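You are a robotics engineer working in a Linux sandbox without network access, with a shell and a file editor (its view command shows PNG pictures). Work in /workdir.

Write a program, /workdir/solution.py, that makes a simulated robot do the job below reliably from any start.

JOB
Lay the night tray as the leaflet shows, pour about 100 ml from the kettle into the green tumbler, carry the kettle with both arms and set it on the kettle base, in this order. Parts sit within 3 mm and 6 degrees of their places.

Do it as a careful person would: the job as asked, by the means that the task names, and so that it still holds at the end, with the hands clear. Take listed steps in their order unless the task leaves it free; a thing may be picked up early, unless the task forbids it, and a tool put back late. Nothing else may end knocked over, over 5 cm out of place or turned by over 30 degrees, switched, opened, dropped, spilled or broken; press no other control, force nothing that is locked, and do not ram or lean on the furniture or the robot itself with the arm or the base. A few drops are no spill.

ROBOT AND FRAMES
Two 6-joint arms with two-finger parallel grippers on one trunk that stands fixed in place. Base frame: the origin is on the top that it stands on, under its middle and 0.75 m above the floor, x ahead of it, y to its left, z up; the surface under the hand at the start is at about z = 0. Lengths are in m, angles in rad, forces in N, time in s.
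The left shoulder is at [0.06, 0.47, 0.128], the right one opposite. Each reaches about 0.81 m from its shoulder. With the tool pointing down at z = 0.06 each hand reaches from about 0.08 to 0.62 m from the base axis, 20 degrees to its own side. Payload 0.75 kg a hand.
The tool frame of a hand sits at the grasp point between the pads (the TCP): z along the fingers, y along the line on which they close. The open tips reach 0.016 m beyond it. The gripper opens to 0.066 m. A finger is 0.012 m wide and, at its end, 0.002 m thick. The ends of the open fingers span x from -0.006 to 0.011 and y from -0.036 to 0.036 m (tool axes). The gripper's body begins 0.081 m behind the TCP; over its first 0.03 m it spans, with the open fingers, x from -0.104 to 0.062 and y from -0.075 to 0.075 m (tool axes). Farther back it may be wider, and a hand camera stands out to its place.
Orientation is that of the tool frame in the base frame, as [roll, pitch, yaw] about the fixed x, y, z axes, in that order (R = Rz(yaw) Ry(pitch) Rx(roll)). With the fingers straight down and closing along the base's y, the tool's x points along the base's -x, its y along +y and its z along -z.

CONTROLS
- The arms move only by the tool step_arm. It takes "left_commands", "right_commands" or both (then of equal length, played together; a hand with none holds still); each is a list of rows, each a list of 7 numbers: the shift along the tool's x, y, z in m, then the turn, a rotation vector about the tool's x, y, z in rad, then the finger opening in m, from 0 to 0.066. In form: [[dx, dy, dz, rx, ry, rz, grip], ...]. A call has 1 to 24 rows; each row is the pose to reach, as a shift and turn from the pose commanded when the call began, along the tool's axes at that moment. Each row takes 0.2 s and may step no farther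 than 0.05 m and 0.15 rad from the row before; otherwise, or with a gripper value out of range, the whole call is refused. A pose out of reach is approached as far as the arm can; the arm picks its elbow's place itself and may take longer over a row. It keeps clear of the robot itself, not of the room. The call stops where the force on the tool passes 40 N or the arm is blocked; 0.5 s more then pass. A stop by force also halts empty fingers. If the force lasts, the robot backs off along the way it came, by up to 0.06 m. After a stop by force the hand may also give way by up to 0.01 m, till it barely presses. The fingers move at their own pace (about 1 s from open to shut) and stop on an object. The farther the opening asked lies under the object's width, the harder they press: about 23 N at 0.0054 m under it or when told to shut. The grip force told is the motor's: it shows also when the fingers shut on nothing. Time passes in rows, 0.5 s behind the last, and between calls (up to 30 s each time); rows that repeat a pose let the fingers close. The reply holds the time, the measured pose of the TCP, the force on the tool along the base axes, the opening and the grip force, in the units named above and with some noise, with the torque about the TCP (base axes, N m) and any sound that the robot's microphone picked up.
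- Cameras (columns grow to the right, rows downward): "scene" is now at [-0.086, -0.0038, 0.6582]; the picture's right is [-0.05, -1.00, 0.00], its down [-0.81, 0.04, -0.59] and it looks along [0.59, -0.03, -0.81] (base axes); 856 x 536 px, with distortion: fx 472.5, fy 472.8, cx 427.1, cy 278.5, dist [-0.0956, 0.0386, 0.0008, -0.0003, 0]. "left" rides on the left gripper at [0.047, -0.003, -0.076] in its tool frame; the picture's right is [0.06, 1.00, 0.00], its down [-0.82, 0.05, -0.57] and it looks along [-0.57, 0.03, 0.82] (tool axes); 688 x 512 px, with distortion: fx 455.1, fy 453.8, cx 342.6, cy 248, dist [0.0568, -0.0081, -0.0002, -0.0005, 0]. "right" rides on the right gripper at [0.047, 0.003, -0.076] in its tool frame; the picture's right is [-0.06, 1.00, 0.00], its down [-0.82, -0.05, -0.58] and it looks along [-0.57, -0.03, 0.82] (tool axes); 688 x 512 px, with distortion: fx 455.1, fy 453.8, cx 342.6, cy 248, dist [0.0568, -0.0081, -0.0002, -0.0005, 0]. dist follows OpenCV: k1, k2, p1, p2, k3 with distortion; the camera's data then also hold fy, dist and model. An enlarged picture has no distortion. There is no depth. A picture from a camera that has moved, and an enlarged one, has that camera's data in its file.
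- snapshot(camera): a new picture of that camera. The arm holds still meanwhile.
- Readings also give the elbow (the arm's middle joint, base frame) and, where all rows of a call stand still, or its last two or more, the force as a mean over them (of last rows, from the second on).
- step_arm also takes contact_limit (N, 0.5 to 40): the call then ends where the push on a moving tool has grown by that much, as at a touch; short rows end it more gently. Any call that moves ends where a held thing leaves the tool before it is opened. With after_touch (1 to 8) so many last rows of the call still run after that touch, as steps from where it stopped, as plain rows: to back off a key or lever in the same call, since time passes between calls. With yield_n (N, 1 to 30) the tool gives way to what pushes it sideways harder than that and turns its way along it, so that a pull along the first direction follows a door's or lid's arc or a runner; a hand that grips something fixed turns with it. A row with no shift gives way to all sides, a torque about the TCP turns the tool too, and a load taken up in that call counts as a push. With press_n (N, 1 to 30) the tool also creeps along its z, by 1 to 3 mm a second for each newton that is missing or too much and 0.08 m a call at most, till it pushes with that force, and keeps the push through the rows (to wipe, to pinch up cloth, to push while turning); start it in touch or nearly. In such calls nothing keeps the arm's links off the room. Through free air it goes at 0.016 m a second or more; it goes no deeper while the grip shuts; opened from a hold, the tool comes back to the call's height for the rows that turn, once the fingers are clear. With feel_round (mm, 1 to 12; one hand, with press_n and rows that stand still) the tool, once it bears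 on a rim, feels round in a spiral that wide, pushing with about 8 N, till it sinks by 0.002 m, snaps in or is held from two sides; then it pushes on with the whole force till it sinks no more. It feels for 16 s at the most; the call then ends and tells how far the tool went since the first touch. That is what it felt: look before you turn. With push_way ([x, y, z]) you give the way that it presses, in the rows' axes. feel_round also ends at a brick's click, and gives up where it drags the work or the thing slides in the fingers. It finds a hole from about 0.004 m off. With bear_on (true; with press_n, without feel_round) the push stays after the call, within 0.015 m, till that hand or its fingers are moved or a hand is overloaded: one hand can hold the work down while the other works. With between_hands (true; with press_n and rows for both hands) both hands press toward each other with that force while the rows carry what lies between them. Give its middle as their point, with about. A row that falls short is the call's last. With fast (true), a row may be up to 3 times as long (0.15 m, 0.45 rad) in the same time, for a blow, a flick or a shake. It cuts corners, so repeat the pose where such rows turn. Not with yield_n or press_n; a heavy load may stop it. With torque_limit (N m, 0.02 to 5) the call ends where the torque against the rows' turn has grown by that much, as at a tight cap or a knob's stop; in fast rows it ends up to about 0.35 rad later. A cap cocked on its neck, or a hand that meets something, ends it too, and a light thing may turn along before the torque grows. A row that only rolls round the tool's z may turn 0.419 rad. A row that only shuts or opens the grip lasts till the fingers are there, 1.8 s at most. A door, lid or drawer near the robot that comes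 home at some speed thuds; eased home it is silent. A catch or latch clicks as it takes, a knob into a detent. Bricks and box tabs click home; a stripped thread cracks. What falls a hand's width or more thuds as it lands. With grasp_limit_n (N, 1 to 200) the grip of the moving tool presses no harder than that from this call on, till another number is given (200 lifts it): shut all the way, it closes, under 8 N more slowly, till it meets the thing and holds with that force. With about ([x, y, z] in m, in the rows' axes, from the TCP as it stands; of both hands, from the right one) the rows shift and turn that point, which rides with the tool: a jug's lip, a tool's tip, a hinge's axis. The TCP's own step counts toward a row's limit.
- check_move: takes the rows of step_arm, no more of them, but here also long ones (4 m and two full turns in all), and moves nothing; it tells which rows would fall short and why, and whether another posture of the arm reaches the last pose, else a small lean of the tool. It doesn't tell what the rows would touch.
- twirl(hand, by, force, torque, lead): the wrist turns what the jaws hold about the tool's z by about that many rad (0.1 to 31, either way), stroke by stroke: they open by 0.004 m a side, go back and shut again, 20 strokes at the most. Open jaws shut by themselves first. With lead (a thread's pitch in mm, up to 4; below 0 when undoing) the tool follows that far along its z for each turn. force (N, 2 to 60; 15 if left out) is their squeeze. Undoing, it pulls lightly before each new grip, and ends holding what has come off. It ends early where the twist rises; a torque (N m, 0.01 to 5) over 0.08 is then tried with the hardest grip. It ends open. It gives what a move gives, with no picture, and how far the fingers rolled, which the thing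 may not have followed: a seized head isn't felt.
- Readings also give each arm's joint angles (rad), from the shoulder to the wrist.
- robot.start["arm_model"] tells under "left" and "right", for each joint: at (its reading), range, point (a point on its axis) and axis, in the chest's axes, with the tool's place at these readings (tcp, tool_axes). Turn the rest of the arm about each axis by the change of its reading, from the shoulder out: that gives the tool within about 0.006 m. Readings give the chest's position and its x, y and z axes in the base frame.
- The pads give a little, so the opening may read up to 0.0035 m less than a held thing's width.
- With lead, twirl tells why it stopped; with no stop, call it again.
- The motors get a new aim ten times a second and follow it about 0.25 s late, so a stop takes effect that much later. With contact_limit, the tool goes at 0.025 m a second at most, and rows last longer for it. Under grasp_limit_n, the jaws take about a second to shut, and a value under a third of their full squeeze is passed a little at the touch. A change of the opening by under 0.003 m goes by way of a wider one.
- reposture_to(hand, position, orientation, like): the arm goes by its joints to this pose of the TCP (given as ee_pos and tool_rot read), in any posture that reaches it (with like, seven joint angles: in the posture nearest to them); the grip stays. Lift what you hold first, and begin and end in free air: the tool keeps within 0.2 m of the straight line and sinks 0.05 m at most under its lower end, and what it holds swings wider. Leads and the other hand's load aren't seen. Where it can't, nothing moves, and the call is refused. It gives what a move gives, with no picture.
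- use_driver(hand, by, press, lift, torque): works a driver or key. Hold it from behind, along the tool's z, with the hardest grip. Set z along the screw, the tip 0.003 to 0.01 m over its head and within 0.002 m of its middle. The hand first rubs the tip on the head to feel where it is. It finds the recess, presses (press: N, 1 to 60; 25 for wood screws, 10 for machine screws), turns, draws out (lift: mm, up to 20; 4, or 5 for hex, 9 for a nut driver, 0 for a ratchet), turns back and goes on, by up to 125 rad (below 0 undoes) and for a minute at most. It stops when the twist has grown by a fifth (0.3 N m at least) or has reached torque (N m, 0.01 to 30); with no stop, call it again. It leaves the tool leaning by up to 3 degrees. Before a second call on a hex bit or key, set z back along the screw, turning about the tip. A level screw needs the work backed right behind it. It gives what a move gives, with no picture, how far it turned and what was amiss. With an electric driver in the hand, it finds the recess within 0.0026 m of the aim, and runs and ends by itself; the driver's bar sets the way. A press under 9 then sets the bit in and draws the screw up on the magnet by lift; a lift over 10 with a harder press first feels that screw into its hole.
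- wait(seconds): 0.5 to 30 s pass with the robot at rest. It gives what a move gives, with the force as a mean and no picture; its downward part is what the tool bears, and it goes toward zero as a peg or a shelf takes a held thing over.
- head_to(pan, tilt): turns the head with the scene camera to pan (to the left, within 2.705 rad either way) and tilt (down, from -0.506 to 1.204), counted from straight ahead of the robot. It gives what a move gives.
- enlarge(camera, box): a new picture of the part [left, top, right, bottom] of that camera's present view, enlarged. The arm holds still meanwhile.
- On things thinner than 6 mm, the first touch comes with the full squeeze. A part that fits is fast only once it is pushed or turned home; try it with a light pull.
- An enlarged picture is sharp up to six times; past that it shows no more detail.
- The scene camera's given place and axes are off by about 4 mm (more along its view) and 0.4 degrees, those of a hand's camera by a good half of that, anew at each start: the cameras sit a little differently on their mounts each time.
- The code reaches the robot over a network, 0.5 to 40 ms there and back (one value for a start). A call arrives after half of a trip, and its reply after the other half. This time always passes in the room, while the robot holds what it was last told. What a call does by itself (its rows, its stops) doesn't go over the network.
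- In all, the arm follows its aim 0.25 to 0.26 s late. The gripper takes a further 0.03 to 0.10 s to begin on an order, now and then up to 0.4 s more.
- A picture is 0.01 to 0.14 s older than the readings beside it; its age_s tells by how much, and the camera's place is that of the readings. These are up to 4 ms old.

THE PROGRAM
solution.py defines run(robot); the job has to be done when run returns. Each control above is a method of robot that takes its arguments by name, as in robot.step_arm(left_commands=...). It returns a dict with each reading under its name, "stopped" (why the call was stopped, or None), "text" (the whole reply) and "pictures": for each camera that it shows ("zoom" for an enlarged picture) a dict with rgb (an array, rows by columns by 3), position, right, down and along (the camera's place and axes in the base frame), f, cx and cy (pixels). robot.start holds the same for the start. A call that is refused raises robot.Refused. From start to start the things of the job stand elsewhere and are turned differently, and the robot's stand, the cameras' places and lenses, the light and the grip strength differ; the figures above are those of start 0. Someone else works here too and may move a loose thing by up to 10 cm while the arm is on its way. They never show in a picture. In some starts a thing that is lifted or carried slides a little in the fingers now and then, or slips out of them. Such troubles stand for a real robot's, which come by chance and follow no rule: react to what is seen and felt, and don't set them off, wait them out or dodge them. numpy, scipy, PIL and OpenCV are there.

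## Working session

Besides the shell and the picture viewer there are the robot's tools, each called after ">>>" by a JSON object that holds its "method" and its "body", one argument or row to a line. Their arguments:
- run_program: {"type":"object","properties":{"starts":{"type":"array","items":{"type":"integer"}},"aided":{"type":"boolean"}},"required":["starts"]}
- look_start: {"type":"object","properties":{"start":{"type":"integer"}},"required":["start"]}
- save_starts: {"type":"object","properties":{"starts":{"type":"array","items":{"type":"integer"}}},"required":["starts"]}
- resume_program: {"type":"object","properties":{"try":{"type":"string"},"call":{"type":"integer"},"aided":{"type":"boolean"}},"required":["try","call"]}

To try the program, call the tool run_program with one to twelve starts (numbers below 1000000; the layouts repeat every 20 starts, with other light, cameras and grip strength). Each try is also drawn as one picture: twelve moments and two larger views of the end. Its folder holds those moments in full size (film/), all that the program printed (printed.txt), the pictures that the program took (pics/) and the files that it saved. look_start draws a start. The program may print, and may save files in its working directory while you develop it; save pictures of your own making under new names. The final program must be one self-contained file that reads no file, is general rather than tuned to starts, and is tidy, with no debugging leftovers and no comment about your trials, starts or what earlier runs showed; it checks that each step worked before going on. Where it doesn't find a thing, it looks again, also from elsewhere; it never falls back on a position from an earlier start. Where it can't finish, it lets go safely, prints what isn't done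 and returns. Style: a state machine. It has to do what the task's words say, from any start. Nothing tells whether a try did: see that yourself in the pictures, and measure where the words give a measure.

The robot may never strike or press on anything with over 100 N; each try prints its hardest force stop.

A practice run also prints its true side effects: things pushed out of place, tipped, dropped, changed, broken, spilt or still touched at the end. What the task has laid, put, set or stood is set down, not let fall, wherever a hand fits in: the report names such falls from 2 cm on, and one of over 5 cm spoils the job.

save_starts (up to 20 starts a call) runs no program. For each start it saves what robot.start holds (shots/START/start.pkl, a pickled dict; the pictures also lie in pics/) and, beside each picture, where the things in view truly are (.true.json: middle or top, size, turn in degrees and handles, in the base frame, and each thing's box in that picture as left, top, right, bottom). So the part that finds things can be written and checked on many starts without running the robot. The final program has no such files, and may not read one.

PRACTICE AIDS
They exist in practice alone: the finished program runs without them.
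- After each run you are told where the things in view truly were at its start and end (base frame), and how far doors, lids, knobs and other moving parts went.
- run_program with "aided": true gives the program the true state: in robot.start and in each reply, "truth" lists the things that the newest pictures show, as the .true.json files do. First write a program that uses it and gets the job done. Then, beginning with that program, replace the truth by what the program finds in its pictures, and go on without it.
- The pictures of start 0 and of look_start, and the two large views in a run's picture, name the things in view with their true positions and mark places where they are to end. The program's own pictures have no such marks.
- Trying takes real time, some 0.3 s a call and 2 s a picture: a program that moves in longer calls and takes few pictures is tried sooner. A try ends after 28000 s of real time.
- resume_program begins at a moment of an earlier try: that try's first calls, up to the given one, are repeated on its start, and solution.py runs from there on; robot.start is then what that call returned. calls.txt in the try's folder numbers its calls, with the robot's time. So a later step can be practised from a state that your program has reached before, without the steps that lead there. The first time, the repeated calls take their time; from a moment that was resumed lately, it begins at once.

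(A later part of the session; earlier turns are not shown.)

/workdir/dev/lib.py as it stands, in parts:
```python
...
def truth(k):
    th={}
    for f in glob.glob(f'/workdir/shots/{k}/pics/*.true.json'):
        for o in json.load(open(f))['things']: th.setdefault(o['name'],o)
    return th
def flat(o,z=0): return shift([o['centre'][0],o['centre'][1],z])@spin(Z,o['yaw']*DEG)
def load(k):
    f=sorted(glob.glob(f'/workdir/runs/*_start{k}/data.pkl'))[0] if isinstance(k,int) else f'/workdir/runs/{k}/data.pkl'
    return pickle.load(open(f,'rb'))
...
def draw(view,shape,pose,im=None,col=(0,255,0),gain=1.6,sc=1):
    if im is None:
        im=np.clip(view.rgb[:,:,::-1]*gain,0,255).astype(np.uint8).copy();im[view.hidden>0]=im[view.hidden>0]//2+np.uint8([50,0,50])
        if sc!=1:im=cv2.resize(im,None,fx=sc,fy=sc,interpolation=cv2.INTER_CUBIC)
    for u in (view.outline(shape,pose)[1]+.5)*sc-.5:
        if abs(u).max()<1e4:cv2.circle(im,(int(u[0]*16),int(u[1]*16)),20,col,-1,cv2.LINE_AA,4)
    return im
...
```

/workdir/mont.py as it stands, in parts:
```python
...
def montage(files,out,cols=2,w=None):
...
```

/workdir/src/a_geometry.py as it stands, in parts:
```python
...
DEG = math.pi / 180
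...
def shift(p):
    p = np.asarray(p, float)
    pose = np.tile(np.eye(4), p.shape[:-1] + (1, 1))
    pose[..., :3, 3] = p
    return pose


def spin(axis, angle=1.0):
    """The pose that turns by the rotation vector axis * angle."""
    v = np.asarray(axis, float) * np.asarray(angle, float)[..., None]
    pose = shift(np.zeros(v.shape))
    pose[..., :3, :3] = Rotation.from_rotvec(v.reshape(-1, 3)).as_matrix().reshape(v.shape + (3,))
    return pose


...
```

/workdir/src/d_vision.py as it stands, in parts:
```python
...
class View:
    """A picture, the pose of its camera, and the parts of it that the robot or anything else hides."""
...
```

```bash
cd /workdir && cat src/e_things.py src/f_eyes.py dev/lib.py dev/t3.py dev/t2.py dev/t1.py dev/dbg.py dev/dry.py
```

```text
# ---------------------------------------------------------------------------------- the things

def yaws(last, step, first=0):
    return spin(Z, np.arange(first, last, step) * DEG)


def combined(first, second):
    return (np.array(first)[:, None] @ np.array(second)[None]).reshape(-1, 4, 4)


def grasp(height, pitch, yaw=0, x=0):
    """A tool pose in a part's frame: from above, closing along y, and pitched about that line."""
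    return spin(Z, yaw * DEG) @ frame(mm(x, 0, height), -Z, Y) @ spin(Y, pitch * DEG)


class Thing:
    """Something to be found. Its colour is a middle and a spread of log(red / green), log(blue / green)
    and log(green), counted from the desk's; its stances are the ways it may be turned."""

    def __init__(self, name, shape, solids, colour, stances, is_flat=False):
        self.name, self.shape, self.body, self.stances, self.is_flat = name, shape, solids, stances, is_flat
        self.colour = np.array(colour)
        self.pose = None

    def solids(self):
        return [] if self.pose is None else [solid.at(self.pose) for solid in self.body]

    def middle(self):
        return placed(self.pose, self.shape.middle)

    def resting(self, spot, stances):
        """Poses with the middle over a spot and the lowest point at the spot's height."""
        poses = shift(spot - placed(stances, self.shape.middle)) @ stances
        poses[:, 2, 3] += spot[2] - placed(poses, self.shape.points)[..., 2].min(1)
        return poses


class Part(Thing):
    """A thing that belongs on the tray.

    place: its pose on the tray; turns: the turns that leave it the same; grasps: (cost, tool pose);
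    width: what the fingers close on; tip: the rotation vector that lowers one corner into its recess."""

    def __init__(self, name, shape, solid, colour, stances, place, turns, grasps, width, tip):
        super().__init__(name, shape, [solid], colour, stances)
        self.place, self.turns, self.width, self.tip = shift(mm(*place)), turns, width * MM, np.array(tip) * DEG
        self.grasp_costs, self.grasps = map(np.array, zip(*grasps))
        self.opening = min(OPEN, self.width + 0.017)
        self.is_round = solid.is_round
        self.points = solid.points(0.02)


def pitched(height, pitches, yaw=0, cost=0.0):
    return [(cost + (pitch / 50) ** 2, grasp(height, pitch, yaw)) for pitch in pitches]


def make_things():
    """The leaflet, the board, the tray, the kettle, and the parts in the leaflet's order."""
    level = [np.eye(4)]
    leaning = level + [spin(way, angle * DEG) for angle, count in ((11, 6), (22, 10)) for way in circle(count)]
    fallen, inverted = [spin(Y, math.pi / 2)], [spin(Y, math.pi)]
    round_stances = np.concatenate([leaning, combined(yaws(360, 15), fallen), inverted])
    tin_stances = np.concatenate([combined(leaning + inverted, yaws(90, 10)), combined(yaws(360, 10), fallen)])
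    rocked = level + [spin(axis, sign * angle * DEG) for axis, angle in ((X, 18), (Y, 11)) for sign in (-1, 1)]
    holder_stances = np.concatenate([combined(yaws(180, 9), rocked + inverted),
                                     combined(yaws(360, 10), [spin(X, math.pi / 2)] + fallen)])
    steep, wide = range(-45, 46, 15), range(-60, 61, 15)
    leaves = [block(420, 60, 0, 284, y=30).at(spin(Z, turn) @ shift(mm(0, -97, 0)) @ spin(X, -20 * DEG))
              for turn in (0, math.pi)]
    kettle_solids = [drum(84, 0, 85), drum(73, 85, 130), drum(65, 130, 170), drum(55, 170, 201),
                     block(30, 30, 150, 185, x=-63), block(75, 40, 165, 205, x=85), block(30, 36, 30, 180, x=118)]
    return [
        Thing("leaflet", LEAFLET_SHAPE, leaves, [(-0.11, 0.22, 0.85), (0.06, 0.08, 0.25)], yaws(-50, 4, -130)),
        Thing("board", BOARD_SHAPE, [block(270, 150, 0, 8), block(84, 18, 0, 22, 85, 40)],
              [(-0.38, 0.41, 0.4), (0.08, 0.08, 0.4)], yaws(0, 4, -180), True),
        Thing("tray", TRAY_SHAPE, [block(250, 120, 0, 15)], [(0.07, -0.2, 0.67), (0.06, 0.09, 0.3)], yaws(360, 4), True),
        Thing("kettle", KETTLE_SHAPE, kettle_solids, [(-0.03, 0.0, -1.2), (0.12, 0.25, 0.5)], yaws(360, 10)),
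        Part("card holder", HOLDER_SHAPE, block(60, 24, 0, 30), [(0.38, -0.1, -0.4), (0.13, 0.2, 0.6)], holder_stances,
             (50, -35, 5), yaws(360, 180), pitched(30, steep) + pitched(22, (-45, 45, -60, 60), cost=0.3), 24, (-9, 4, 0)),
        Part("card", CARD_SHAPE, block(70, 2, 0, 60), [(-0.15, 0.27, 0.45), (0.05, 0.07, 0.3)], yaws(-30, 5, -150),
             (50, -35, 18), yaws(360, 360), pitched(53, steep) + pitched(53, steep, 180), 2, (0, 0, 0)),
        Part("tin", TIN_SHAPE, block(45, 45, 0, 62), [(0.0, -0.85, 0.2), (0.08, 0.25, 0.6)], tin_stances,
             (8, 24, 5), yaws(360, 90), pitched(46, wide) + pitched(34, (-60, -45, 45, 60), cost=0.2), 45, (-5, 5, 0)),
        Part("honey jar", JAR_SHAPE, drum(20, 0, 45), [(0.08, -0.5, 0.6), (0.14, 0.16, 0.6)], round_stances,
             (85, 26, 5), yaws(360, 15), pitched(34, wide) + pitched(26, (-60, -45, 45, 60), cost=0.3), 40, (0, 8, 0)),
        Part("tumbler", TUMBLER_SHAPE, drum(29, 0, 110), [(-0.42, -0.1, -0.1), (0.13, 0.17, 0.5)], round_stances,
             (-75, 0, 5), yaws(360, 15), pitched(88, steep) + pitched(62, (-75, -60, -45, 45, 60, 75), cost=0.3),
             57, (0, 7, 0))]
# ---------------------------------------------------------------------------------- looking

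GOOD_FIT = 0.42
DESK = np.array([(x, y, 0.0) for x in np.arange(-0.02, 0.66, 0.008) for y in np.arange(-0.6, 0.5, 0.008)])
LEVEL = [0.001, 0.001, 0.06]


class Eyes:
    """Takes pictures, and finds things in them."""

    def __init__(self, rig, things):
        self.rig, self.things = rig, things
        self.scene_error = np.eye(4)
        self.whole = None

    def scene_view(self, picture):
        view = View(picture, slack=0.0015)
        view.pose = view.pose @ self.scene_error
        for arm in self.rig.arms:
            for points in arm.hulls():
                view.hide(points, 0.004)
        return view

    def overview(self):
        self.whole = self.scene_view(self.rig.robot.snapshot(camera="scene")["pictures"]["scene"])
        return self.whole

    def zoom(self, middle, radius):
        size = np.array(self.whole.hidden.shape[::-1])
        half = np.minimum(size * max(radius / self.whole.grain(middle) / size[1], 1 / 12), size / 2)
        centre = np.clip(self.whole.project(middle), half, size - half)
        box = np.rint(np.r_[centre - half, centre + half]).astype(int).tolist()
        return self.scene_view(self.rig.robot.enlarge(camera="scene", box=box)["pictures"]["zoom"])

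    def from_hand(self, arm):
        view = View(self.rig.robot.snapshot(camera=arm.side)["pictures"][arm.side])
        arm.refine(view.pose @ inverse(arm.mount))
        view.pose = arm.camera(arm.q)
        for finger in placed(arm.tool(), fingers(arm.width + 0.001).reshape(-1, 3)).reshape(2, -1, 3):
            view.hide(finger, 0.0015)
        return view

    def others(self, thing):
        return [solid for other in self.things if other is not thing for solid in other.solids()]

    def clear_view(self, views, thing, pose):
        """Hides what stands before a thing at this pose; gives the height up to which it is sunk in something."""
        middle, others = placed(pose, thing.shape.middle), self.others(thing)
        for view in views:
            view.hidden, eye = view.robot.copy(), origin(view.pose)
            for solid in others:
                corners = solid.points()
                if corners[:, 2].max() > 0.025 and (thing.is_flat or norm(corners.mean(0) - eye) < norm(middle - eye)):
                    view.hide(corners)
        foot = origin(pose) + 0.006 * Z
        return max([-1.0] + [solid.points()[:, 2].max() + 0.001 for solid in others if solid.distance(foot) < 0])

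    def match(self, thing, guesses, views, spread, reaches=(0.004, 0.003, 0.002, 0.001)):
        """The best fit from any of the guesses."""
        floor = self.clear_view(views, thing, guesses[0])
        matches = [Match(thing.shape, guess, views, spread, reaches, floor) for guess in guesses]
        best = max(matches, key=lambda match: match.quality)
        if best.seen < 1.5 * thing.shape.size:
            best.quality = 0.0
        return best

    def match_near(self, thing, view, spot, reach, tries=6):
        """The best fit of a thing that rests within reach of a spot."""
        poses = thing.resting(spot, thing.stances)
        floor = self.clear_view([view], thing, poses[0])
        guesses = search(view, thing.shape, poses, reach, floor)[:tries]
        if isinstance(thing, Part):
            return self.match(thing, guesses, [view], ([0.005, 0.005, 0.002], 0.12))
        return self.match(thing, guesses, [view], (0.006, [0.01, 0.01, 0.06]), (0.012, 0.006, 0.003, 0.0015))

    def likely_spots(self, thing, view, count):
        """The spots on the desk where a thing's colour shows most."""
        colours = np.log(cv2.GaussianBlur(view.rgb, (0, 0), 0.8) + 4)
        colours[..., ::2] -= colours[..., 1:2]
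        colours = colours[..., [0, 2, 1]]
        desk = view.project(DESK[(np.abs(DESK[:, :2] - [0.32, 0]) < [0.22, 0.4]).all(1)])
        u, v = np.rint(desk[view.in_sight(desk)]).astype(int).T
        middle, spread = thing.colour
        alike = np.exp(-0.5 * norm((colours - np.median(colours[v, u], 0) - middle) / spread) ** 2) * (view.robot == 0)
        alike = cv2.GaussianBlur(alike, (0, 0), 0.3 * thing.shape.size / view.grain(0.3 * X))
        spots = DESK + thing.shape.middle[2] * Z
        pixels = view.project(spots)
        u, v = np.rint(pixels).astype(int).clip(0, np.array(alike.shape[::-1]) - 1).T
        view.hidden = view.robot
        scores = alike[v, u] * view.in_sight(pixels)
        for solid in self.others(thing) + TRUNK:
            scores *= (solid.distance(spots) > 0) * np.where(solid.distance(DESK + 0.012 * Z) < 0.004, 0.3, 1)
        found = []
        while len(found) < count and scores.max() > 0.02:
            found.append(DESK[scores.argmax()])
            scores[norm(DESK - found[-1]) < thing.shape.size] = 0
        return found

    def find(self, thing, view):
        """Seeks a thing all over an overview, and measures it in an enlarged picture."""
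        size, lift = thing.shape.size, 0.004 * Z * isinstance(thing, Part)
        rough = [self.match_near(thing, view, spot + lift, 0.6 * size, 3) for spot in self.likely_spots(thing, view, 4)]
        for guess in sorted(rough, key=lambda match: -match.quality)[:3]:
            middle = placed(guess.pose, thing.shape.middle)
            found = self.match_near(thing, self.zoom(middle, size + 0.025), middle * [1, 1, 0] + lift, 0.025)
            if found.quality > GOOD_FIT:
                thing.pose = found.pose
                return True
        return False
import glob,pickle,json,time,sys
for f in sorted(glob.glob('/workdir/src/*.py')): exec(compile(open(f).read(),f,'exec'))
np.set_printoptions(precision=4,suppress=True,linewidth=170)
class Fake:
    def __init__(s,k): s.start=pickle.load(open(f'/workdir/shots/{k}/start.pkl','rb'))
def truth(k):
    th={}
    for f in glob.glob(f'/workdir/shots/{k}/pics/*.true.json'):
        for o in json.load(open(f))['things']: th.setdefault(o['name'],o)
    return th
def flat(o,z=0): return shift([o['centre'][0],o['centre'][1],z])@spin(Z,o['yaw']*DEG)
def load(k):
    f=sorted(glob.glob(f'/workdir/runs/*_start{k}/data.pkl'))[0] if isinstance(k,int) else f'/workdir/runs/{k}/data.pkl'
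    return pickle.load(open(f,'rb'))
ZOOMED=[20,21,22,23,24,25,26,27,28,30,31,32,33,35,36,37,39]
sys.path.insert(0,'/workdir');from mont import montage
def draw(view,shape,pose,im=None,col=(0,255,0),gain=1.6,sc=1):
    if im is None:
        im=np.clip(view.rgb[:,:,::-1]*gain,0,255).astype(np.uint8).copy();im[view.hidden>0]=im[view.hidden>0]//2+np.uint8([50,0,50])
        if sc!=1:im=cv2.resize(im,None,fx=sc,fy=sc,interpolation=cv2.INTER_CUBIC)
    for u in (view.outline(shape,pose)[1]+.5)*sc-.5:
        if abs(u).max()<1e4:cv2.circle(im,(int(u[0]*16),int(u[1]*16)),20,col,-1,cv2.LINE_AA,4)
    return im
def around(view,im,P,size,out=240,text=''):
    c=view.project(np.asarray(P));r=max(8,int(size/view.grain(np.asarray(P))));c=np.clip(c,0,np.array(im.shape[1::-1])-1)
    o=cv2.resize(cv2.getRectSubPix(im,(r,r),tuple(map(float,c))),(out,out),interpolation=cv2.INTER_AREA);cv2.putText(o,text,(2,14),0,.45,(0,255,255),1);return o
from lib import *
NAMES={'leaflet':'night tray leaflet','board':'night board','tray':'bamboo night tray','kettle':'kettle','card holder':'card holder','card':'good night card','tin':'camomile tin','honey jar':'mini honey jar','tumbler':'green tumbler'}
class Replay:
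    def __init__(s,k):
        s.D=load(k);s.start=dict(s.D['shots'][0]['r'],pictures=Fake(k%20).start['pictures']);s.n=0
    def snapshot(s,camera):return dict(pictures={'scene':s.D['shots'][0]['pic']})
    def enlarge(s,camera,box):
        s.n+=1;p=s.D['shots'][0]['pic'];v=View(p);ray=v.rays([(box[0]+box[2])/2,(box[1]+box[3])/2])[0];P=origin(v.pose)+ray*.7
        for z in s.D['shots'][1:]:
            w=View(z['pic'])
            if norm(w.project(P)-[428,268])<110 and abs(np.log(w.focal[0]/(p['f']*856/(box[2]-box[0]))))<.6:return dict(pictures={'zoom':z['pic']})
        return dict(pictures={'zoom':p})
if __name__=='__main__':
  ims=[];out={}
  for k in ([int(a) for a in sys.argv[1:]] or ZOOMED):
    r=Replay(k);rig=Rig(r);things=make_things();eyes=Eyes(rig,things);v=eyes.overview();T=dict(truth(k%20));T.update({o['name']:o for o in r.D['shots'][0]['truth']});line=str(k);im=None;t0=time.time()
    for t in things:
        r.n=0;ok=eyes.find(t,v);o=T.get(NAMES[t.name])
        if ok:
            im=draw(v,t.shape,t.pose,im);e=norm((t.middle()-o['centre'])[:2])*1e3 if o else -1
            line+=f" | {t.name[:4]} z{r.n} e{e:.0f}"+(f" y{heading(t.pose[:3,0])/DEG:.0f}" if not isinstance(t,Part) else f" t{lean(t.pose)/DEG:.0f}")
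        else:line+=f' | {t.name} LOST'
    print(line,round(time.time()-t0));ims.append(im[80:,100:]);out[k]={t.name:t.pose for t in things}
  if len(sys.argv)==1:pickle.dump(out,open('dev/t3.pkl','wb'))
  montage(ims[:4],'v/a.png',2,None)
from lib import *
from t1 import SH
O=pickle.load(open('dev/t1.pkl','rb'))
def holder(p):
    L,W,H,a,b,c,d=p
    def half(side):
        section=np.array([(0,0,0),(W,0,0),(W,H,0),(a,H,0),(b,c,0),(b,d,0)])
        rows=moved(loft((section,0*section),[(0,-L,1),(0,L,1)]),spin(Z,math.pi*side)@frame(np.zeros(3),X,Z));x,y,z=np.abs(rows[:,:3]).T/MM
        return rows[(y>b+.1)|(z>c-.1)|((x>L-.1)&((z>d)|(z<.1)))]
    return Shape(half(0),half(1))
def tin(p):
    w,r,zl,H,e,wl,f=p
    return Shape(loft(oblong(2*(w-r),2*(w-r),steps=4),[(r-f,0,0),(r-.3*f,.3*f,0),(r,f,0),(r,zl-.1,0),(r+wl,zl,1),(r+wl,H-e,0),(r+wl-.3*e,H-.3*e,0),(r+wl-e,H,0)]))
def jar(p):
    r,e,z1,z2,z3,rl,z4,H,f=p
    rows=loft(disc(),[(r-e,0,0),(r,e,0),(r,z1,1),(r,z2,1),(r,z3,0),(rl,z4-.01,0),(rl,z4,1),(rl,H-f,0),(rl-f,H,1)])
    return Shape(rows)
def tumbler(p):
    r0,r1,r2,H,e=p
    return Shape(loft(disc(),[(r0-e,0,0),(r0,e,0),(r1,H,1)]),loft(disc(),[(r2,H,1),(r2,H-1,1)])[:48])
def card(p):
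    L,T,H,bx,bz=p
    lines=[edge(mm(a[0],s*T/2,a[1]),mm(b[0],s*T/2,b[1]),s*Y,s*Y) for s in(-1,1) for x,z in((bx-.4,bz-.4),(bx+.4,bz+.4)) for a,b in(((-x,60-z),(-x,z)),((x,60-z),(x,z)),((-x,z),(x,z)))]
    return Shape(loft(oblong(L,T),[(0,0,1),(0,H,1)]),*lines)
M={'card holder':(holder,[30,12,30,4.1,1.6,27.5,12]),'camomile tin':(tin,[22.5,3,52,62,2,0,1.5]),'mini honey jar':(jar,[20,2.5,13,27,31,19.5,36,45,1]),'green tumbler':(tumbler,[26,29,26.5,110,.3]),'good night card':(card,[70,2,60,31.5,56])}
for n in sys.argv[1:]:
    n=[m for m in M if n in m][0];make,p=M[n];p=np.array(p,float);data=[]
    for k in ZOOMED[::2]:
        D=load(k);T={o['name']:o for o in D['shots'][0]['truth']};S={s['tag']:s for s in D['shots']}
        if T[n]['tilt']>1:continue
        v=View(S[n]['pic']);v.pose=O[k]['C']@v.pose;z=0.008*(T[n]['foot_top_z'][0]>.004);sh=SH[n][0]
        P=levelled(O[k][n]);c=placed(O[k][n],sh.middle);c=v.on_level(v.project(c),z+sh.middle[2])[0];P=shift(c-placed(P,sh.middle))@P;P[2,3]=z
        if 'night card' in n:P=flat(T[n],.008);P=search(v,make(p),[P],.01,.023)[0];P=shift(v.on_level(v.project(origin(P)+.03*Z),.038)[0]-.03*Z)@turning(P)
        data.append([v,P])
    def score(p,keep=False):
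        sh=make(p);q=[]
        for d in data:
            m=Match(sh,d[1],[d[0]],([.003,.003,.0001],[.002,.002,.05]),(.002,.001) if keep else(.001,),.023 if 'night card' in n else -1);q.append(m.quality)
            if keep:d[1]=m.pose
        return np.mean(q)
    for st in(1,.5,.5,.25,.25,.12):
        score(p,True);b=score(p)
        for i in range(len(p)):
            for s in(st,-st):
                t=p.copy();t[i]+=s;q=score(t)
                if q>b+3e-4:p,b=t,q;break
    print(n,len(data),p,round(b,3))
from lib import *
def orient(kind):
    tilts=[np.eye(4)]+[spin(d,t*DEG) for t,n in((11,6),(22,10)) for d in circle(n)]
    if kind=='round':return np.array(tilts+[spin(Z,a*DEG)@spin(Y,90*DEG) for a in range(0,360,15)])
    if kind=='tin':return np.array([t@spin(Z,a*DEG) for t in tilts for a in range(0,90,10)]+[spin(Z,a*DEG)@spin(Y,90*DEG) for a in range(0,360,10)])
    if kind=='holder':return np.array([spin(Z,a*DEG)@t for t in(np.eye(4),spin(X,17*DEG),spin(X,-17*DEG),spin(Y,11*DEG),spin(Y,-11*DEG)) for a in range(0,180,8)]+[spin(Z,a*DEG)@spin(X,90*DEG) for a in range(0,360,10)])
    if kind=='card':return np.array([spin(Z,a*DEG) for a in range(-130,-50,5)])
SH={'card holder':(HOLDER_SHAPE,'holder'),'good night card':(CARD_SHAPE,'card'),'camomile tin':(TIN_SHAPE,'tin'),'mini honey jar':(JAR_SHAPE,'round'),'green tumbler':(TUMBLER_SHAPE,'round')}
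if __name__=='__main__':
  ims={n:[] for n in SH};out={}
  for k in ZOOMED:
    D=load(k);T={o['name']:o for o in D['shots'][0]['truth']};S={s['tag']:s for s in D['shots']}
    v=View(S['bamboo night tray']['pic']);P=flat(T['bamboo night tray'])
    m=Match(TRAY_SHAPE,search(v,TRAY_SHAPE,[P],.025)[0],[v],(.01,.02),(.005,.003,.0015,.001));C=P@inverse(m.pose);line=f'{k} tray {m.quality:.2f} {np.round(untwist(inverse(P)@m.pose)*1e3)}'
    out[k]={'C':C}
    for n,(sh,kind) in SH.items():
        if n not in S:continue
        t0=time.time();v=View(S[n]['pic']);v.pose=C@v.pose;c=np.array(T[n]['centre']);R=orient(kind)
        poses=shift(c+[.006,.006,0]-placed(R,sh.middle))@R;poses[:,2,3]-=placed(poses,sh.points)[...,2].min(1)-.004
        fl=.023 if kind=='card' else -1
        ms=[Match(sh,p,[v],(.005,.15),(.004,.003,.002,.001),fl) for p in search(v,sh,poses,.02,fl)[:6]];m=max(ms,key=lambda m:m.quality);out[k][n]=m.pose
        e=norm(placed(m.pose,sh.middle)-c)*1e3;line+=f" | {m.quality:.2f} e{e:.1f} t{lean(m.pose)/DEG:.0f}/{T[n]['tilt']} #{ms.index(m)}"
        ims[n].append(around(v,draw(v,sh,m.pose),c,2.3*sh.size,220,f'{k} {m.quality:.2f}'))
    print(line,round(time.time()-t0,2))
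  pickle.dump(out,open('dev/t1.pkl','wb'))
  montage(sum([i[1:17:2] for i in ims.values()],[]),'v/a.png',8,None)

import pickle, time
np.set_printoptions(precision=2,suppress=True,linewidth=170)
CAL9={'left':np.array([-19.7462,-10.2792,-5.0712,31.9687,-31.3286,14.9452,-6.1302,0.8242,-1.8008,7.5895,11.0268,2.7228])*1e-3,
'right':np.array([-13.9323,-12.4464,-2.2104,53.6334,-0.8883,-16.8066,-0.0581,-3.1291,0.1254,-0.8275,8.4856,-0.3543])*1e-3}
def load_cal(rig):
    for a in rig.arms:
        c=CAL9[a.side];a.errors[:6]=c[:6];a.errors[6:12]=untwist(inverse(a.shoulder)@twist(c[6:])@a.shoulder)
class Log:
    def __init__(s,rig): s.rig=rig;s.log=[];s.shots=[];s.scene=None
    def note(s,tag,**kw):
        s.log.append(dict(tag=tag,r={k:v for k,v in s.rig.reply.items() if k!='pictures'},arms={a.side:dict(q=a.q.copy(),aim=a.aim.copy(),told=a.told.copy(),way=a.way.copy(),trim=a.trim.copy(),load=a.load.copy(),tq=a.torques(a.q)) for a in s.rig.arms},**kw))
    def snap(s,cam,tag='',box=None):
        r=s.rig.robot.snapshot(camera=cam) if box is None else s.rig.robot.enlarge(camera=cam,box=box)
        p=r['pictures'][cam if box is None else 'zoom']
        s.shots.append(dict(tag=tag,cam=cam,pic=p,r={k:v for k,v in s.rig.reply.items() if k!='pictures'},truth=r.get('truth')));return p
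    def zoom(s,P,size,tag='',aspect=1.6):
        p=s.scene;d=np.array(P)-p['position'];z=d@p['along'];x,y=d@p['right']/z,d@p['down']/z
        k=1+p['dist'][0]*(x*x+y*y)+p['dist'][1]*(x*x+y*y)**2
        u,v=p['f']*x*k+p['cx'],p['f']*y*k+p['cy'];w=p['f']*size/z/2
        return s.snap('scene',tag,[max(0,int(u-w*aspect)),max(0,int(v-w)),min(856,int(u+w*aspect)),min(536,int(v+w))])
    def thing(s,n): return [o for o in s.shots[-1]['truth'] if o['name']==n]
    def save(s): pickle.dump(dict(log=s.log,shots=s.shots),open('data.pkl','wb'))
def err(arm,T): return np.r_[origin(arm.tool())-origin(T),untwist(arm.tool()@inverse(T))[3:]]*1e3
def settle(rig,g,arm,T,n=3,back=.012,tag='settle'):
    for i in range(n):
        if i: rig.slide(arm,shift(back*Z)@T)
        rig.slide(arm,T,.006);print(tag,i,err(arm,T));g.note(tag);arm.trim+=arm.solve(T)[0]-arm.q
def park(arm): return arm.solve(frame(np.array([.26,-.42*arm.sign,.33]),-Z,Y))[0]
# kinematic stand-in for the robot: checks a program's moves without physics
class Dry:
    class Refused(Exception):pass
    def __init__(s,k):
        s.start=pickle.load(open(f'/workdir/shots/{k}/start.pkl','rb'));s.r=dict(s.start,stopped=None,text='head pan'+' '*30);s.arms={h:Arm(h) for h in('left','right')}
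        for a in s.arms.values():a.read(s.r)
    def put(s,h,T):
        a=s.arms[h];a.reading=T;q=ideal_joints(inverse(a.shoulder)@T)[0]
        s.r=dict(s.r);s.r[h+'_ee_pos']=origin(T);s.r[h+'_tool_rot']=Rotation.from_matrix(T[:3,:3]).as_euler('xyz');s.r[h+'_joint angles']=np.insert(q*[a.sign,1,1,a.sign,1,a.sign],2,0)
    def reposture_to(s,hand,position,orientation,like): s.put(hand,shift(position)@spin(Rotation.from_euler('xyz',orientation).as_rotvec()));return s.r
    def step_arm(s,**kw):
        for h in s.arms:
            if h+'_commands' in kw:
                R=np.array(kw[h+'_commands']);assert len(R)<=24;d=np.diff(np.vstack([np.zeros(7),R]),axis=0);assert norm(d[:,:3]).max()<.05 and norm(d[:,3:6]).max()<.15,d
                s.put(h,s.arms[h].reading@twist(R[-1,:6]))
        return s.r
    def wait(s,seconds):return s.r
    def head_to(s,pan,tilt):return s.r
    def snapshot(s,camera):return dict(pictures=s.start['pictures'],truth=[])
    def enlarge(s,camera,box):return dict(pictures={'zoom':s.start['pictures']['scene']},truth=[])
```

```bash
cd /workdir && cat dev/old_kettle.py dev/e6.py && cat dev/e5.py
```

```text
# ---------------------------------------------------------------------------------- carrying the kettle

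# The kettle's frame lies on the table under its axis when it stands on its base; x points to the handle.
KETTLE_WALL = np.array([(78, 20), (76, 60), (70.5, 100), (63, 140), (54, 175), (51, 189)]) * MM
SPOUT = mm(-77, 0, 179)
KETTLE_MIDDLE = mm(3, 0, 80)
KETTLE_WEIGHT = 10.5
KETTLE_BODY = [drum(78, 15, 85), drum(73, 85, 130), drum(65, 130, 170), drum(55, 170, 201),
               block(30, 30, 150, 185, x=-63)]
KETTLE_HANDLE = [block(75, 40, 165, 205, x=85), block(30, 36, 30, 180, x=118)]
KETTLE_POINTS = np.vstack([circle(20) * np.interp(z, *KETTLE_WALL.T[::-1]) + z * Z for z in np.linspace(0.015, 0.189, 10)]
                          + [SPOUT, mm(-66, 0, 162), mm(0, 0, 201), mm(133, 0, 135), mm(122, 0, 60)])
# Places on the handle for each hand: the point, and the way the handle runs there.
HANDLE_PLACES = {"left": [(mm(68, 0, 188), X)],
                 "right": [(mm(119, 0, 105), unit(mm(-14, 0, -99))), (mm(114, 0, 80), unit(mm(-27, 0, -96)))]}
FIRST_TILT, LAST_TILT = 20 * DEG, 72 * DEG


class Grip:
    """One hand's hold on the handle. The pads let the handle pivot, so the hand need not tilt all the way."""

    def __init__(self, place, swing, pitch, flipped, pivot):
        point, along = place
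        across = turned(spin(along, swing), Y)
        self.pose = frame(point, np.cross(across, along), across) @ spin(Y, pitch) @ spin(Z, math.pi * flipped)
        self.pivot = pivot * (-1 if flipped else 1)

    def at(self, tilt):
        return self.pose @ spin(Y, self.pivot * np.minimum(tilt, 45 * DEG))


class Pour:
    """The kettle's way from its base to a tumbler, and the two grips that can follow it."""

    def __init__(self, rig, rest, rim, solids):
        self.rest, self.rim, self.solids = rest, rim, solids
        plans = [self.plan(rig, turn * DEG) for turn in range(-15, 61, 15)]
        cost, self.turn, self.heights, self.grips = min(plans, key=lambda plan: plan[0])
        if not np.isfinite(cost):
            raise Trouble("no way to pour with both hands")

    def pose(self, tilt):
        """The kettle with its spout over the tumbler."""
        facing = spin(Z, self.turn) @ turning(self.rest)
        height = np.interp(tilt, *self.heights)
        spout = self.rim + turned(facing, 0.008 * X) + height[..., None] * Z
        return shift(spout) @ facing @ spin(Y, -tilt) @ shift(-SPOUT)

    def approach(self):
        """Poses from the base to the start of the pour, with their tilts."""
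        lifted, last = shift(0.03 * Z) @ self.rest, self.pose(np.array(FIRST_TILT))
        poses = between(lifted @ shift(KETTLE_MIDDLE), last @ shift(KETTLE_MIDDLE), 12) @ shift(-KETTLE_MIDDLE)
        share = np.arange(1, 13) / 12
        poses[:, 2, 3] += 0.055 * np.sin(math.pi * share)
        poses = np.concatenate([[self.rest, lifted], poses])
        return poses, lean(poses)

    def plan(self, rig, turn):
        tilts = np.linspace(FIRST_TILT, LAST_TILT, 14)
        self.turn, lowest = turn, np.full(len(tilts), 0.25)
        for height in np.arange(0.2, 0.02, -0.005):
            self.heights = tilts, np.full(len(tilts), height)
            points = placed(self.pose(tilts), KETTLE_POINTS)
            free = (clearance(points, self.solids) > 0.016) & (points[..., 2].min(-1) > 0.03)
            lowest[free] = height
        self.heights = tilts, np.maximum.accumulate(lowest[::-1])[::-1]
        poses, first_tilts = self.approach()
        if clearance(placed(poses[1:], KETTLE_POINTS), self.solids).min() < 0.012:
            return (np.inf,) + 3 * (None,)
        poses, tilts = np.concatenate([poses, self.pose(tilts)]), np.r_[first_tilts, tilts]
        costs, grips = zip(*(self.best_grip(arm, poses, tilts) for arm in rig.arms))
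        return sum(costs) + 30 * self.heights[1][6:].mean() + 0.3 * abs(turn), turn, self.heights, dict(zip(rig.arms, grips))

    def best_grip(self, arm, poses, tilts):
        if arm.side == "left":
            choices = itertools.product([0], range(-40, 11, 10), [0, 0.4, 0.8])
        else:
            choices = itertools.product(range(-30, 31, 10), range(-50, 1, 10), [0.4, 0.7, 1, 1.3])
        best = np.inf, None
        for (swing, pitch, pivot), place, flipped in itertools.product(choices, HANDLE_PLACES[arm.side], (0, 1)):
            grip = Grip(place, swing * DEG, pitch * DEG, flipped, pivot)
            held = grip.at(tilts)
            q, room = arm.solve(poses @ held)
            cost = 0.6 * pivot + (swing / 30) ** 2 + 0.08 / (room.min() + 0.03) + 3 * place[0][2]
            if room.min() < 0 or cost > best[0] or np.abs(np.diff(q, axis=0)).max() > 0.6:
                continue
            points, radii = arm.body(q, 0.05)
            gap = min(clearance(points, self.solids + TRUNK[:2], radii).min(), (points[..., 2] - radii).min())
            own = placed(held, np.vstack([fingers(0.045).reshape(-1, 3), HAND_POINTS]))
            if gap < 0.012 or clearance(own, KETTLE_BODY).min() < 0.002 or clearance(
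                    placed(held, HAND_POINTS), KETTLE_HANDLE).min() < 0.012:
                continue
            best = min(best, (cost + 0.02 / gap, grip), key=lambda pair: pair[0])
        return best


class Carrier:
    """Moves the kettle with both hands, and keeps the soft arms from sagging under it."""

    def __init__(self, rig, grips):
        self.rig, self.grips = rig, grips
        self.points = np.array([origin(grips[arm].pose) for arm in rig.arms])
        self.offsets = np.zeros((2, 3))
        self.kettle = self.tilt = None
        self.share = 0.0

    def postures(self, kettle, tilt, share):
        """Joint readings for both arms; also sets the load each one bears."""
        upper, lower = placed(kettle, self.points)
        span, weight = lower - upper, -share * KETTLE_WEIGHT * Z
        on_lower = np.cross(np.cross(placed(kettle, KETTLE_MIDDLE) - upper, weight), span) / (span @ span)
        on_lower += 0.5 * (weight @ span) / (span @ span) * span
        self.rig.left.load, self.rig.right.load = weight - on_lower, on_lower
        return [arm.solve(shift(offset) @ kettle @ self.grips[arm].at(tilt))[0]
                for arm, offset in zip(self.rig.arms, self.offsets)]

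    def move(self, kettle, tilt, share=1.0, step=0.01, gain=0.6):
        """Goes to a pose, bearing this share of the weight, and learns from where the hands come to rest."""
        travel = norm(placed(kettle, KETTLE_POINTS) - placed(self.kettle, KETTLE_POINTS)).max()
        count = 1 + int(travel / step)
        middle = shift(KETTLE_MIDDLE)
        poses = between(self.kettle @ middle, kettle @ middle, count) @ inverse(middle)
        postures = [self.postures(pose, t, share) for pose, t in zip(poses, np.linspace(self.tilt, tilt, count + 1)[1:])]
        self.rig.play(dict(zip(self.rig.arms, zip(*postures))))
        self.kettle, self.tilt, self.share = kettle, tilt, share
        misses = self.misses()
        self.offsets += gain * misses
        return norm(misses).max()

    def misses(self):
        """How far each hand is from its place, without the part that only stretches the handle."""
        wanted = placed(self.kettle, self.points)
        misses = wanted - [origin(arm.tool()) for arm in self.rig.arms]
        along = unit(wanted[1] - wanted[0])
        return misses - np.outer([-0.5, 0.5], along * ((misses[1] - misses[0]) @ along))

    def felt(self):
        """The kettle's pose as the hands tell it."""
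        wanted = placed(self.kettle, self.points)
        hands = wanted - self.misses()
        swing = np.cross(unit(wanted[1] - wanted[0]), unit(hands[1] - hands[0]))
        return shift(hands.mean(0)) @ spin(swing) @ shift(-wanted.mean(0)) @ self.kettle


K9=shift([.4835,.285,0])@spin(Z,-93*DEG);TR9=shift([.26,.16,0])@spin(Z,-90*DEG)
L9=shift([.512,-.275,0])@spin(Z,-math.pi/2)
SOL9=[block(250,120,0,15).at(TR9),block(45,45,0,62).at(shift([.464,.047,0])@spin(Z,31*DEG)),drum(20,0,45).at(shift([.157,.08,0])),
      block(420,60,0,282,0,30).at(L9@shift(mm(0,-96,0))@spin(X,-20*DEG)),drum(40,0,100).at(shift([.405,.444,0]))]
KS9=[s.at(K9) for s in KETTLE_BODY+KETTLE_HANDLE]
def safe(rig,goals,sol):
    for a,q in goals.items():
        p,r=a.body(a.aim+np.linspace(0,1,30)[:,None]*(q-a.aim),a.grip);c=clearance(p,sol,r).min();print('gap',a.side,round(c,3))
        assert c>.005
    rig.swing(goals)

def run(robot):
    D=pickle.load(open('/workdir/runs/009_start9/data.pkl','rb'));L=D['log'][-1]
    robot.start=dict(L['r']);rig=Rig(robot);g=Log(rig);load_cal(rig);g.scene=D['shots'][0]['pic']
    rim=placed(TR9,mm(-75,0,115));sol=SOL9+[drum(29,-110,0).at(shift(rim))]
    p=Pour(rig,K9,rim,sol)
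    for a in rig.arms:
        d=L['arms'][a.side];a.told,a.aim,a.way,a.trim,a.grip=d['told'],d['aim'],d['way'],d['trim'],0.
    c=Carrier(rig,p.grips);c.kettle,c.tilt=L['want'],72*DEG
    c.points=np.array([placed(inverse(L['felt']),origin(a.tool())) for a in rig.arms])
    for a,pt in zip(rig.arms,c.points):p.grips[a].pose[:3,3]=pt
    c.offsets=np.array([origin(a.tool(a.aim)) for a in rig.arms])-placed(c.kettle,c.points)
    Grip.at=lambda s,t:s.pose@spin(Y,s.pivot*(np.minimum(t,45*DEG)+1.5*np.maximum(t-72*DEG,0)))
    def step(T,t,tag,share=1.,**kw):
        c.move(T,t,share,**kw);F=c.felt();g.note(tag,want=T,felt=F)
        print(tag,'t%.1f'%rig.reply['clock'],'tilt %.1f felt %.1f'%(t/DEG,lean(F)/DEG),'miss',(c.misses()*1e3).round(0).ravel(),'off',(c.offsets*1e3).round(0).ravel(),[round(float(a.solve(a.tool(a.aim))[1]),2) for a in rig.arms],rig.reply['text'].split('head pan')[1][22:].replace('\n',' '))
    try:
        for th in np.arange(73,87,1.):
            step(p.pose(np.array(th*DEG)),th*DEG,'tilt');rig.wait(1);g.zoom(rim-[0,0,.04],.14,'t%d'%th,1)
            print('      ',[(k['tilt'],k['yaw']) for k in g.thing('kettle')],rig.reply['text'].split('head pan')[1][22:])
        for th in np.arange(85,60,-3.):step(p.pose(np.array(th*DEG)),th*DEG,'back',step=.004)
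        g.zoom(rim-[0,0,.04],.14,'after',1)
    finally:g.save()

K9=shift([.4835,.285,0])@spin(Z,-93*DEG);TR9=shift([.26,.16,0])@spin(Z,-90*DEG)
L9=shift([.512,-.275,0])@spin(Z,-math.pi/2)
SOL9=[block(250,120,0,15).at(TR9),block(45,45,0,62).at(shift([.464,.047,0])@spin(Z,31*DEG)),drum(20,0,45).at(shift([.157,.08,0])),
      block(420,60,0,282,0,30).at(L9@shift(mm(0,-96,0))@spin(X,-20*DEG)),drum(40,0,100).at(shift([.405,.444,0]))]
KS9=[s.at(K9) for s in KETTLE_BODY+KETTLE_HANDLE]
def safe(rig,goals,sol):
    for a,q in goals.items():
        p,r=a.body(a.aim+np.linspace(0,1,30)[:,None]*(q-a.aim),a.grip);c=clearance(p,sol,r).min();print('gap',a.side,round(c,3))
        assert c>.005
    rig.swing(goals)
def run(robot):
    rig=Rig(robot);g=Log(rig);load_cal(rig)
    try:
        for a in rig.arms: rig.reposture(a,park(a))
        rig.take(robot.head_to(pan=0,tilt=.95));g.scene=g.snap('scene','all')
        tray=TR9;a=rig.left
        def transfer(name,P,G,Q,low):
            T=P@G;up=shift(.08*Z)
            safe(rig,{a:a.solve(up@T)[0]},SOL9+KS9);print('swing',err(a,up@T));g.note('swing')
            settle(rig,g,a,T@shift(-.06*Z),2);g.snap('left','hover')
            rig.slide(a,T,.008);print('down',err(a,T));g.note('down');g.snap('left','around')
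            rig.set_grip([a],0);print('grip',a.width,a.squeeze,err(a,T));g.snap('left','held');G=inverse(P)@a.tool();print(g.thing(name))
            rig.slide(a,shift(.01*Z)@T,.005);print('up10',err(a,shift(.01*Z)@T));g.note('up')
            rig.slide(a,up@T);print('up',err(a,up@T));g.note('up');g.snap('left','lifted');print(g.thing(name))
            d=turned(Q,unit(low));edge=placed(Q,low)
            tip=about(edge,spin(np.cross(Z,d),7*DEG))@Q
            safe(rig,{a:a.solve(shift(.07*Z)@Q@G)[0]},SOL9+KS9);print('swing',err(a,shift(.07*Z)@Q@G))
            A=shift(.016*Z-.003*d)@tip@G
            settle(rig,g,a,A,4);g.snap('left','over');g.zoom(origin(Q)+.05*Z,.16,'over')
            for tag,B in(('dip',shift(.0075*Z-.003*d)@tip@G),('side',shift(.0075*Z+.001*d)@tip@G),('right',shift(.004*Z+.0005*d)@Q@G),('seat',shift(-.002*Z)@Q@G)):
                rig.slide(a,B,.003);print(tag,err(a,B),rig.reply['left_contact_force']);g.note(tag);g.zoom(origin(Q)+.05*Z,.16,tag)
            g.snap('left','seat');print(g.thing(name),g.thing('bamboo night tray'))
            rig.slide(a,Q@G,.003);rig.set_grip([a],OPEN);rig.slide(a,Q@G@shift(-.07*Z));print('away',err(a,Q@G@shift(-.07*Z)));g.zoom(origin(Q)+.05*Z,.16,'done');print(g.thing(name),g.thing('bamboo night tray'))
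        P=shift([.304,-.026,.008])@spin(Z,-75*DEG);G=frame(.088*Z,turned(spin(Y,-8*DEG),-Z),Y)
        transfer('green tumbler',P,G,shift(placed(tray,mm(-75,0,5)))@spin(Z,-80*DEG),mm(26.5,0,0))
        rig.slide(a,shift(.06*Z)@a.tool())
        safe(rig,{a:park(a)},SOL9+KS9);g.snap('scene','all')
        for a in rig.arms: rig.reposture(a,park(a))
        kettle(robot,rig,g)
    finally: g.save()
def kettle(robot,rig,g):
    rim=placed(TR9,mm(-75,0,115));sol=SOL9+[drum(29,-110,0).at(shift(rim))]
    p=Pour(rig,K9,rim,sol);print(p.turn/DEG,p.heights[1]*1e3)
    for a in rig.arms:
        T=K9@p.grips[a].at(0);B=T@shift(-.05*Z);q=a.solve(B)[0]
        safe(rig,{a:a.solve(shift([-.03,0,.05] if a.side=='left' else [-.06,-.02,.12])@B)[0]},sol+KS9)
        safe(rig,{a:q},sol+KS9);settle(rig,g,a,B,1);settle(rig,g,a,T,1)
    rig.set_grip(rig.arms,0);print([(a.width,a.squeeze) for a in rig.arms])
    c=Carrier(rig,p.grips);c.kettle,c.tilt=K9,0.;c.points=np.array([placed(inverse(K9),origin(a.tool())) for a in rig.arms])
    for a,pt in zip(rig.arms,c.points):p.grips[a].pose[:3,3]=pt
    def step(T,t,tag,share=1.,**kw):
        c.move(T,t,share,**kw);F=c.felt();g.note(tag,want=T,felt=F)
        print(tag,'t%.1f'%rig.reply['clock'],'tilt %.1f felt %.1f'%(t/DEG,lean(F)/DEG),'miss',(c.misses()*1e3).round(0).ravel(),'off',(c.offsets*1e3).round(0).ravel(),rig.reply['text'].split('head pan')[1][25:].replace('\n',' '))
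    for z,s in((.002,.4),(.006,.8),(.012,1),(.02,1)):step(shift(z*Z)@K9,0.,'lift',s,gain=.4)
    poses,tilts=p.approach()
    for T,t in list(zip(poses,tilts))[1::2]:step(T,t,'carry')
    g.zoom([.3,.17,.2],.4,'k');print(g.thing('kettle'))
    first=None
    for th in np.arange(22,73,2.):
        step(p.pose(np.array(th*DEG)),th*DEG,'tilt');g.zoom(rim-[0,0,.02],.22,'t%d'%th,1)
        t=g.thing('green tumbler');print('      ',[(k['tilt'],k['yaw']) for k in g.thing('kettle')],t if th==22 or t!=last else '');last=t
        im=cv2.GaussianBlur(g.shots[-1]['pic']['rgb'],(0,0),2).astype(float)
        if 'sound' in rig.reply['text'] or 'hear' in rig.reply['text'] or any(k not in('name','centre','size','yaw','tilt','foot_top_z','box') for o in t for k in o):
            first=first or th
        if first and th>=first+2:break
    for k in range(6):rig.wait(1);g.zoom(rim-[0,0,.02],.22,'w',1);print(g.thing('green tumbler'),rig.reply['text'].split('head pan')[1][25:])
    for t in (th-10,30,20):step(p.pose(np.array(t*DEG)),t*DEG,'back')
    g.zoom(rim-[0,0,.055],.14,'after',1)
    for T,t in list(zip(poses,tilts))[::-2]:step(T,t,'home')
    for z,s in((.015,1),(.015,1),(.006,1),(0,.8),(-.002,.3),(0,0)):step(shift(z*Z)@K9,0.,'down',s,gain=.6*(z>.005))
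    rig.set_grip(rig.arms,OPEN)
    for a in rig.arms:a.load*=0;rig.slide(a,a.tool()@shift(-.05*Z))
    g.zoom([.4,.22,.1],.4,'k');print(g.thing('kettle'))
```

View /workdir/start0/pics/000_scene.png

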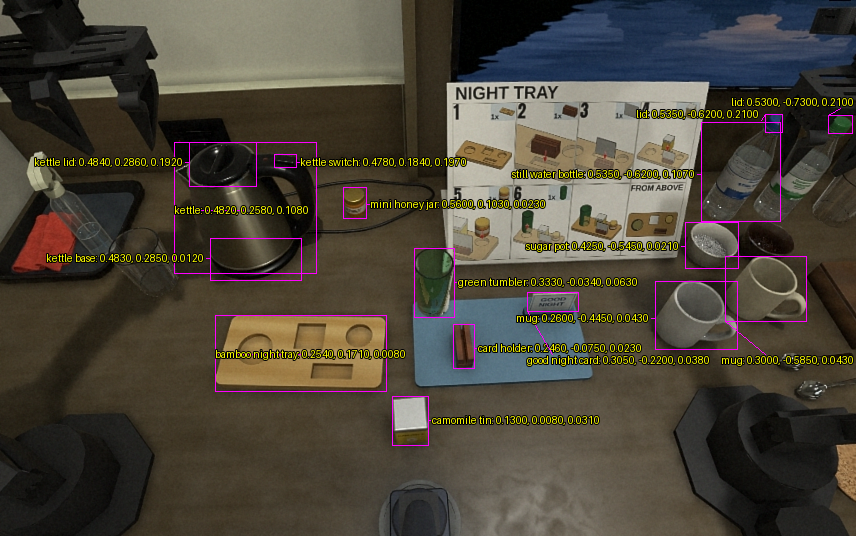

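```bash
cd /workdir && cat > dev/t4.py <<'E'
from lib import *
O=pickle.load(open('dev/t1.pkl','rb'))
ims=[]
for k in (20,25,32):
    D=load(k);T=dict(truth(k%20));T.update({o['name']:o for o in D['shots'][0]['truth']});S={s['tag']:s for s in D['shots']}
    if k==20:print(S.keys());print(T['kettle'],T['kettle base'],T['night tray leaflet'])
    v=View(S['kettle']['pic']);v.pose=O[k]['C']@v.pose
    P=shift([*T['kettle base']['centre'][:2],0])@spin(Z,T['kettle']['yaw']*DEG)
    print(k,T['kettle']['yaw'],T['kettle']['centre'],T['kettle base']['centre'])
    ims.append(draw(v,KETTLE_SHAPE,P,gain=2.5)[:,100:760])
    v=View(D['shots'][0]['pic']);v.pose=O[k]['C']@v.pose
    L=T['night tray leaflet'];print(L)
    ims.append(draw(v,LEAFLET_SHAPE,flat(L),gain=1.2)[:,150:810][:537].copy() if 0 else np.pad(draw(v,LEAFLET_SHAPE,flat(L),gain=1.2)[:,150:810],((0,1),(0,0),(0,0))))
montage(ims,'v/a.png',2,None)
E
python dev/t4.py
```

```text
dict_keys(['all', 'bamboo night tray', 'card holder', 'good night card', 'camomile tin', 'mini honey jar', 'green tumbler', 'kettle'])
{'name': 'kettle', 'centre': [0.482, 0.258, 0.108], 'size': [0.211, 0.156, 0.185], 'yaw': -93.0, 'tilt': 0, 'foot_top_z': [0.015, 0.2], 'handles': [[0.477, 0.164, 0.127]]} {'name': 'kettle base', 'centre': [0.483, 0.285, 0.012], 'size': [0.166, 0.166, 0.024], 'yaw': -93.0, 'tilt': 0, 'foot_top_z': [0.0, 0.024]} {'name': 'night tray leaflet', 'centre': [0.512, -0.275, 0.133], 'size': [0.42, 0.193, 0.265], 'yaw': -90.0, 'tilt': 0, 'foot_top_z': [0.0, 0.265]}
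20 -93.0 [0.482, 0.258, 0.108] [0.483, 0.285, 0.012]
{'name': 'night tray leaflet', 'centre': [0.512, -0.275, 0.133], 'size': [0.42, 0.193, 0.265], 'yaw': -90.0, 'tilt': 0, 'foot_top_z': [0.0, 0.265]}
25 -93.0 [0.432, 0.108, 0.108] [0.433, 0.135, 0.012]
{'name': 'night tray leaflet', 'centre': [0.462, -0.425, 0.133], 'size': [0.42, 0.193, 0.265], 'yaw': -90.0, 'tilt': 0, 'foot_top_z': [0.0, 0.265]}
32 -93.0 [0.482, 0.158, 0.108] [0.483, 0.185, 0.012]
{'name': 'night tray leaflet', 'centre': [0.512, -0.375, 0.133], 'size': [0.42, 0.193, 0.265], 'yaw': -90.0, 'tilt': 0, 'foot_top_z': [0.0, 0.265]}
```

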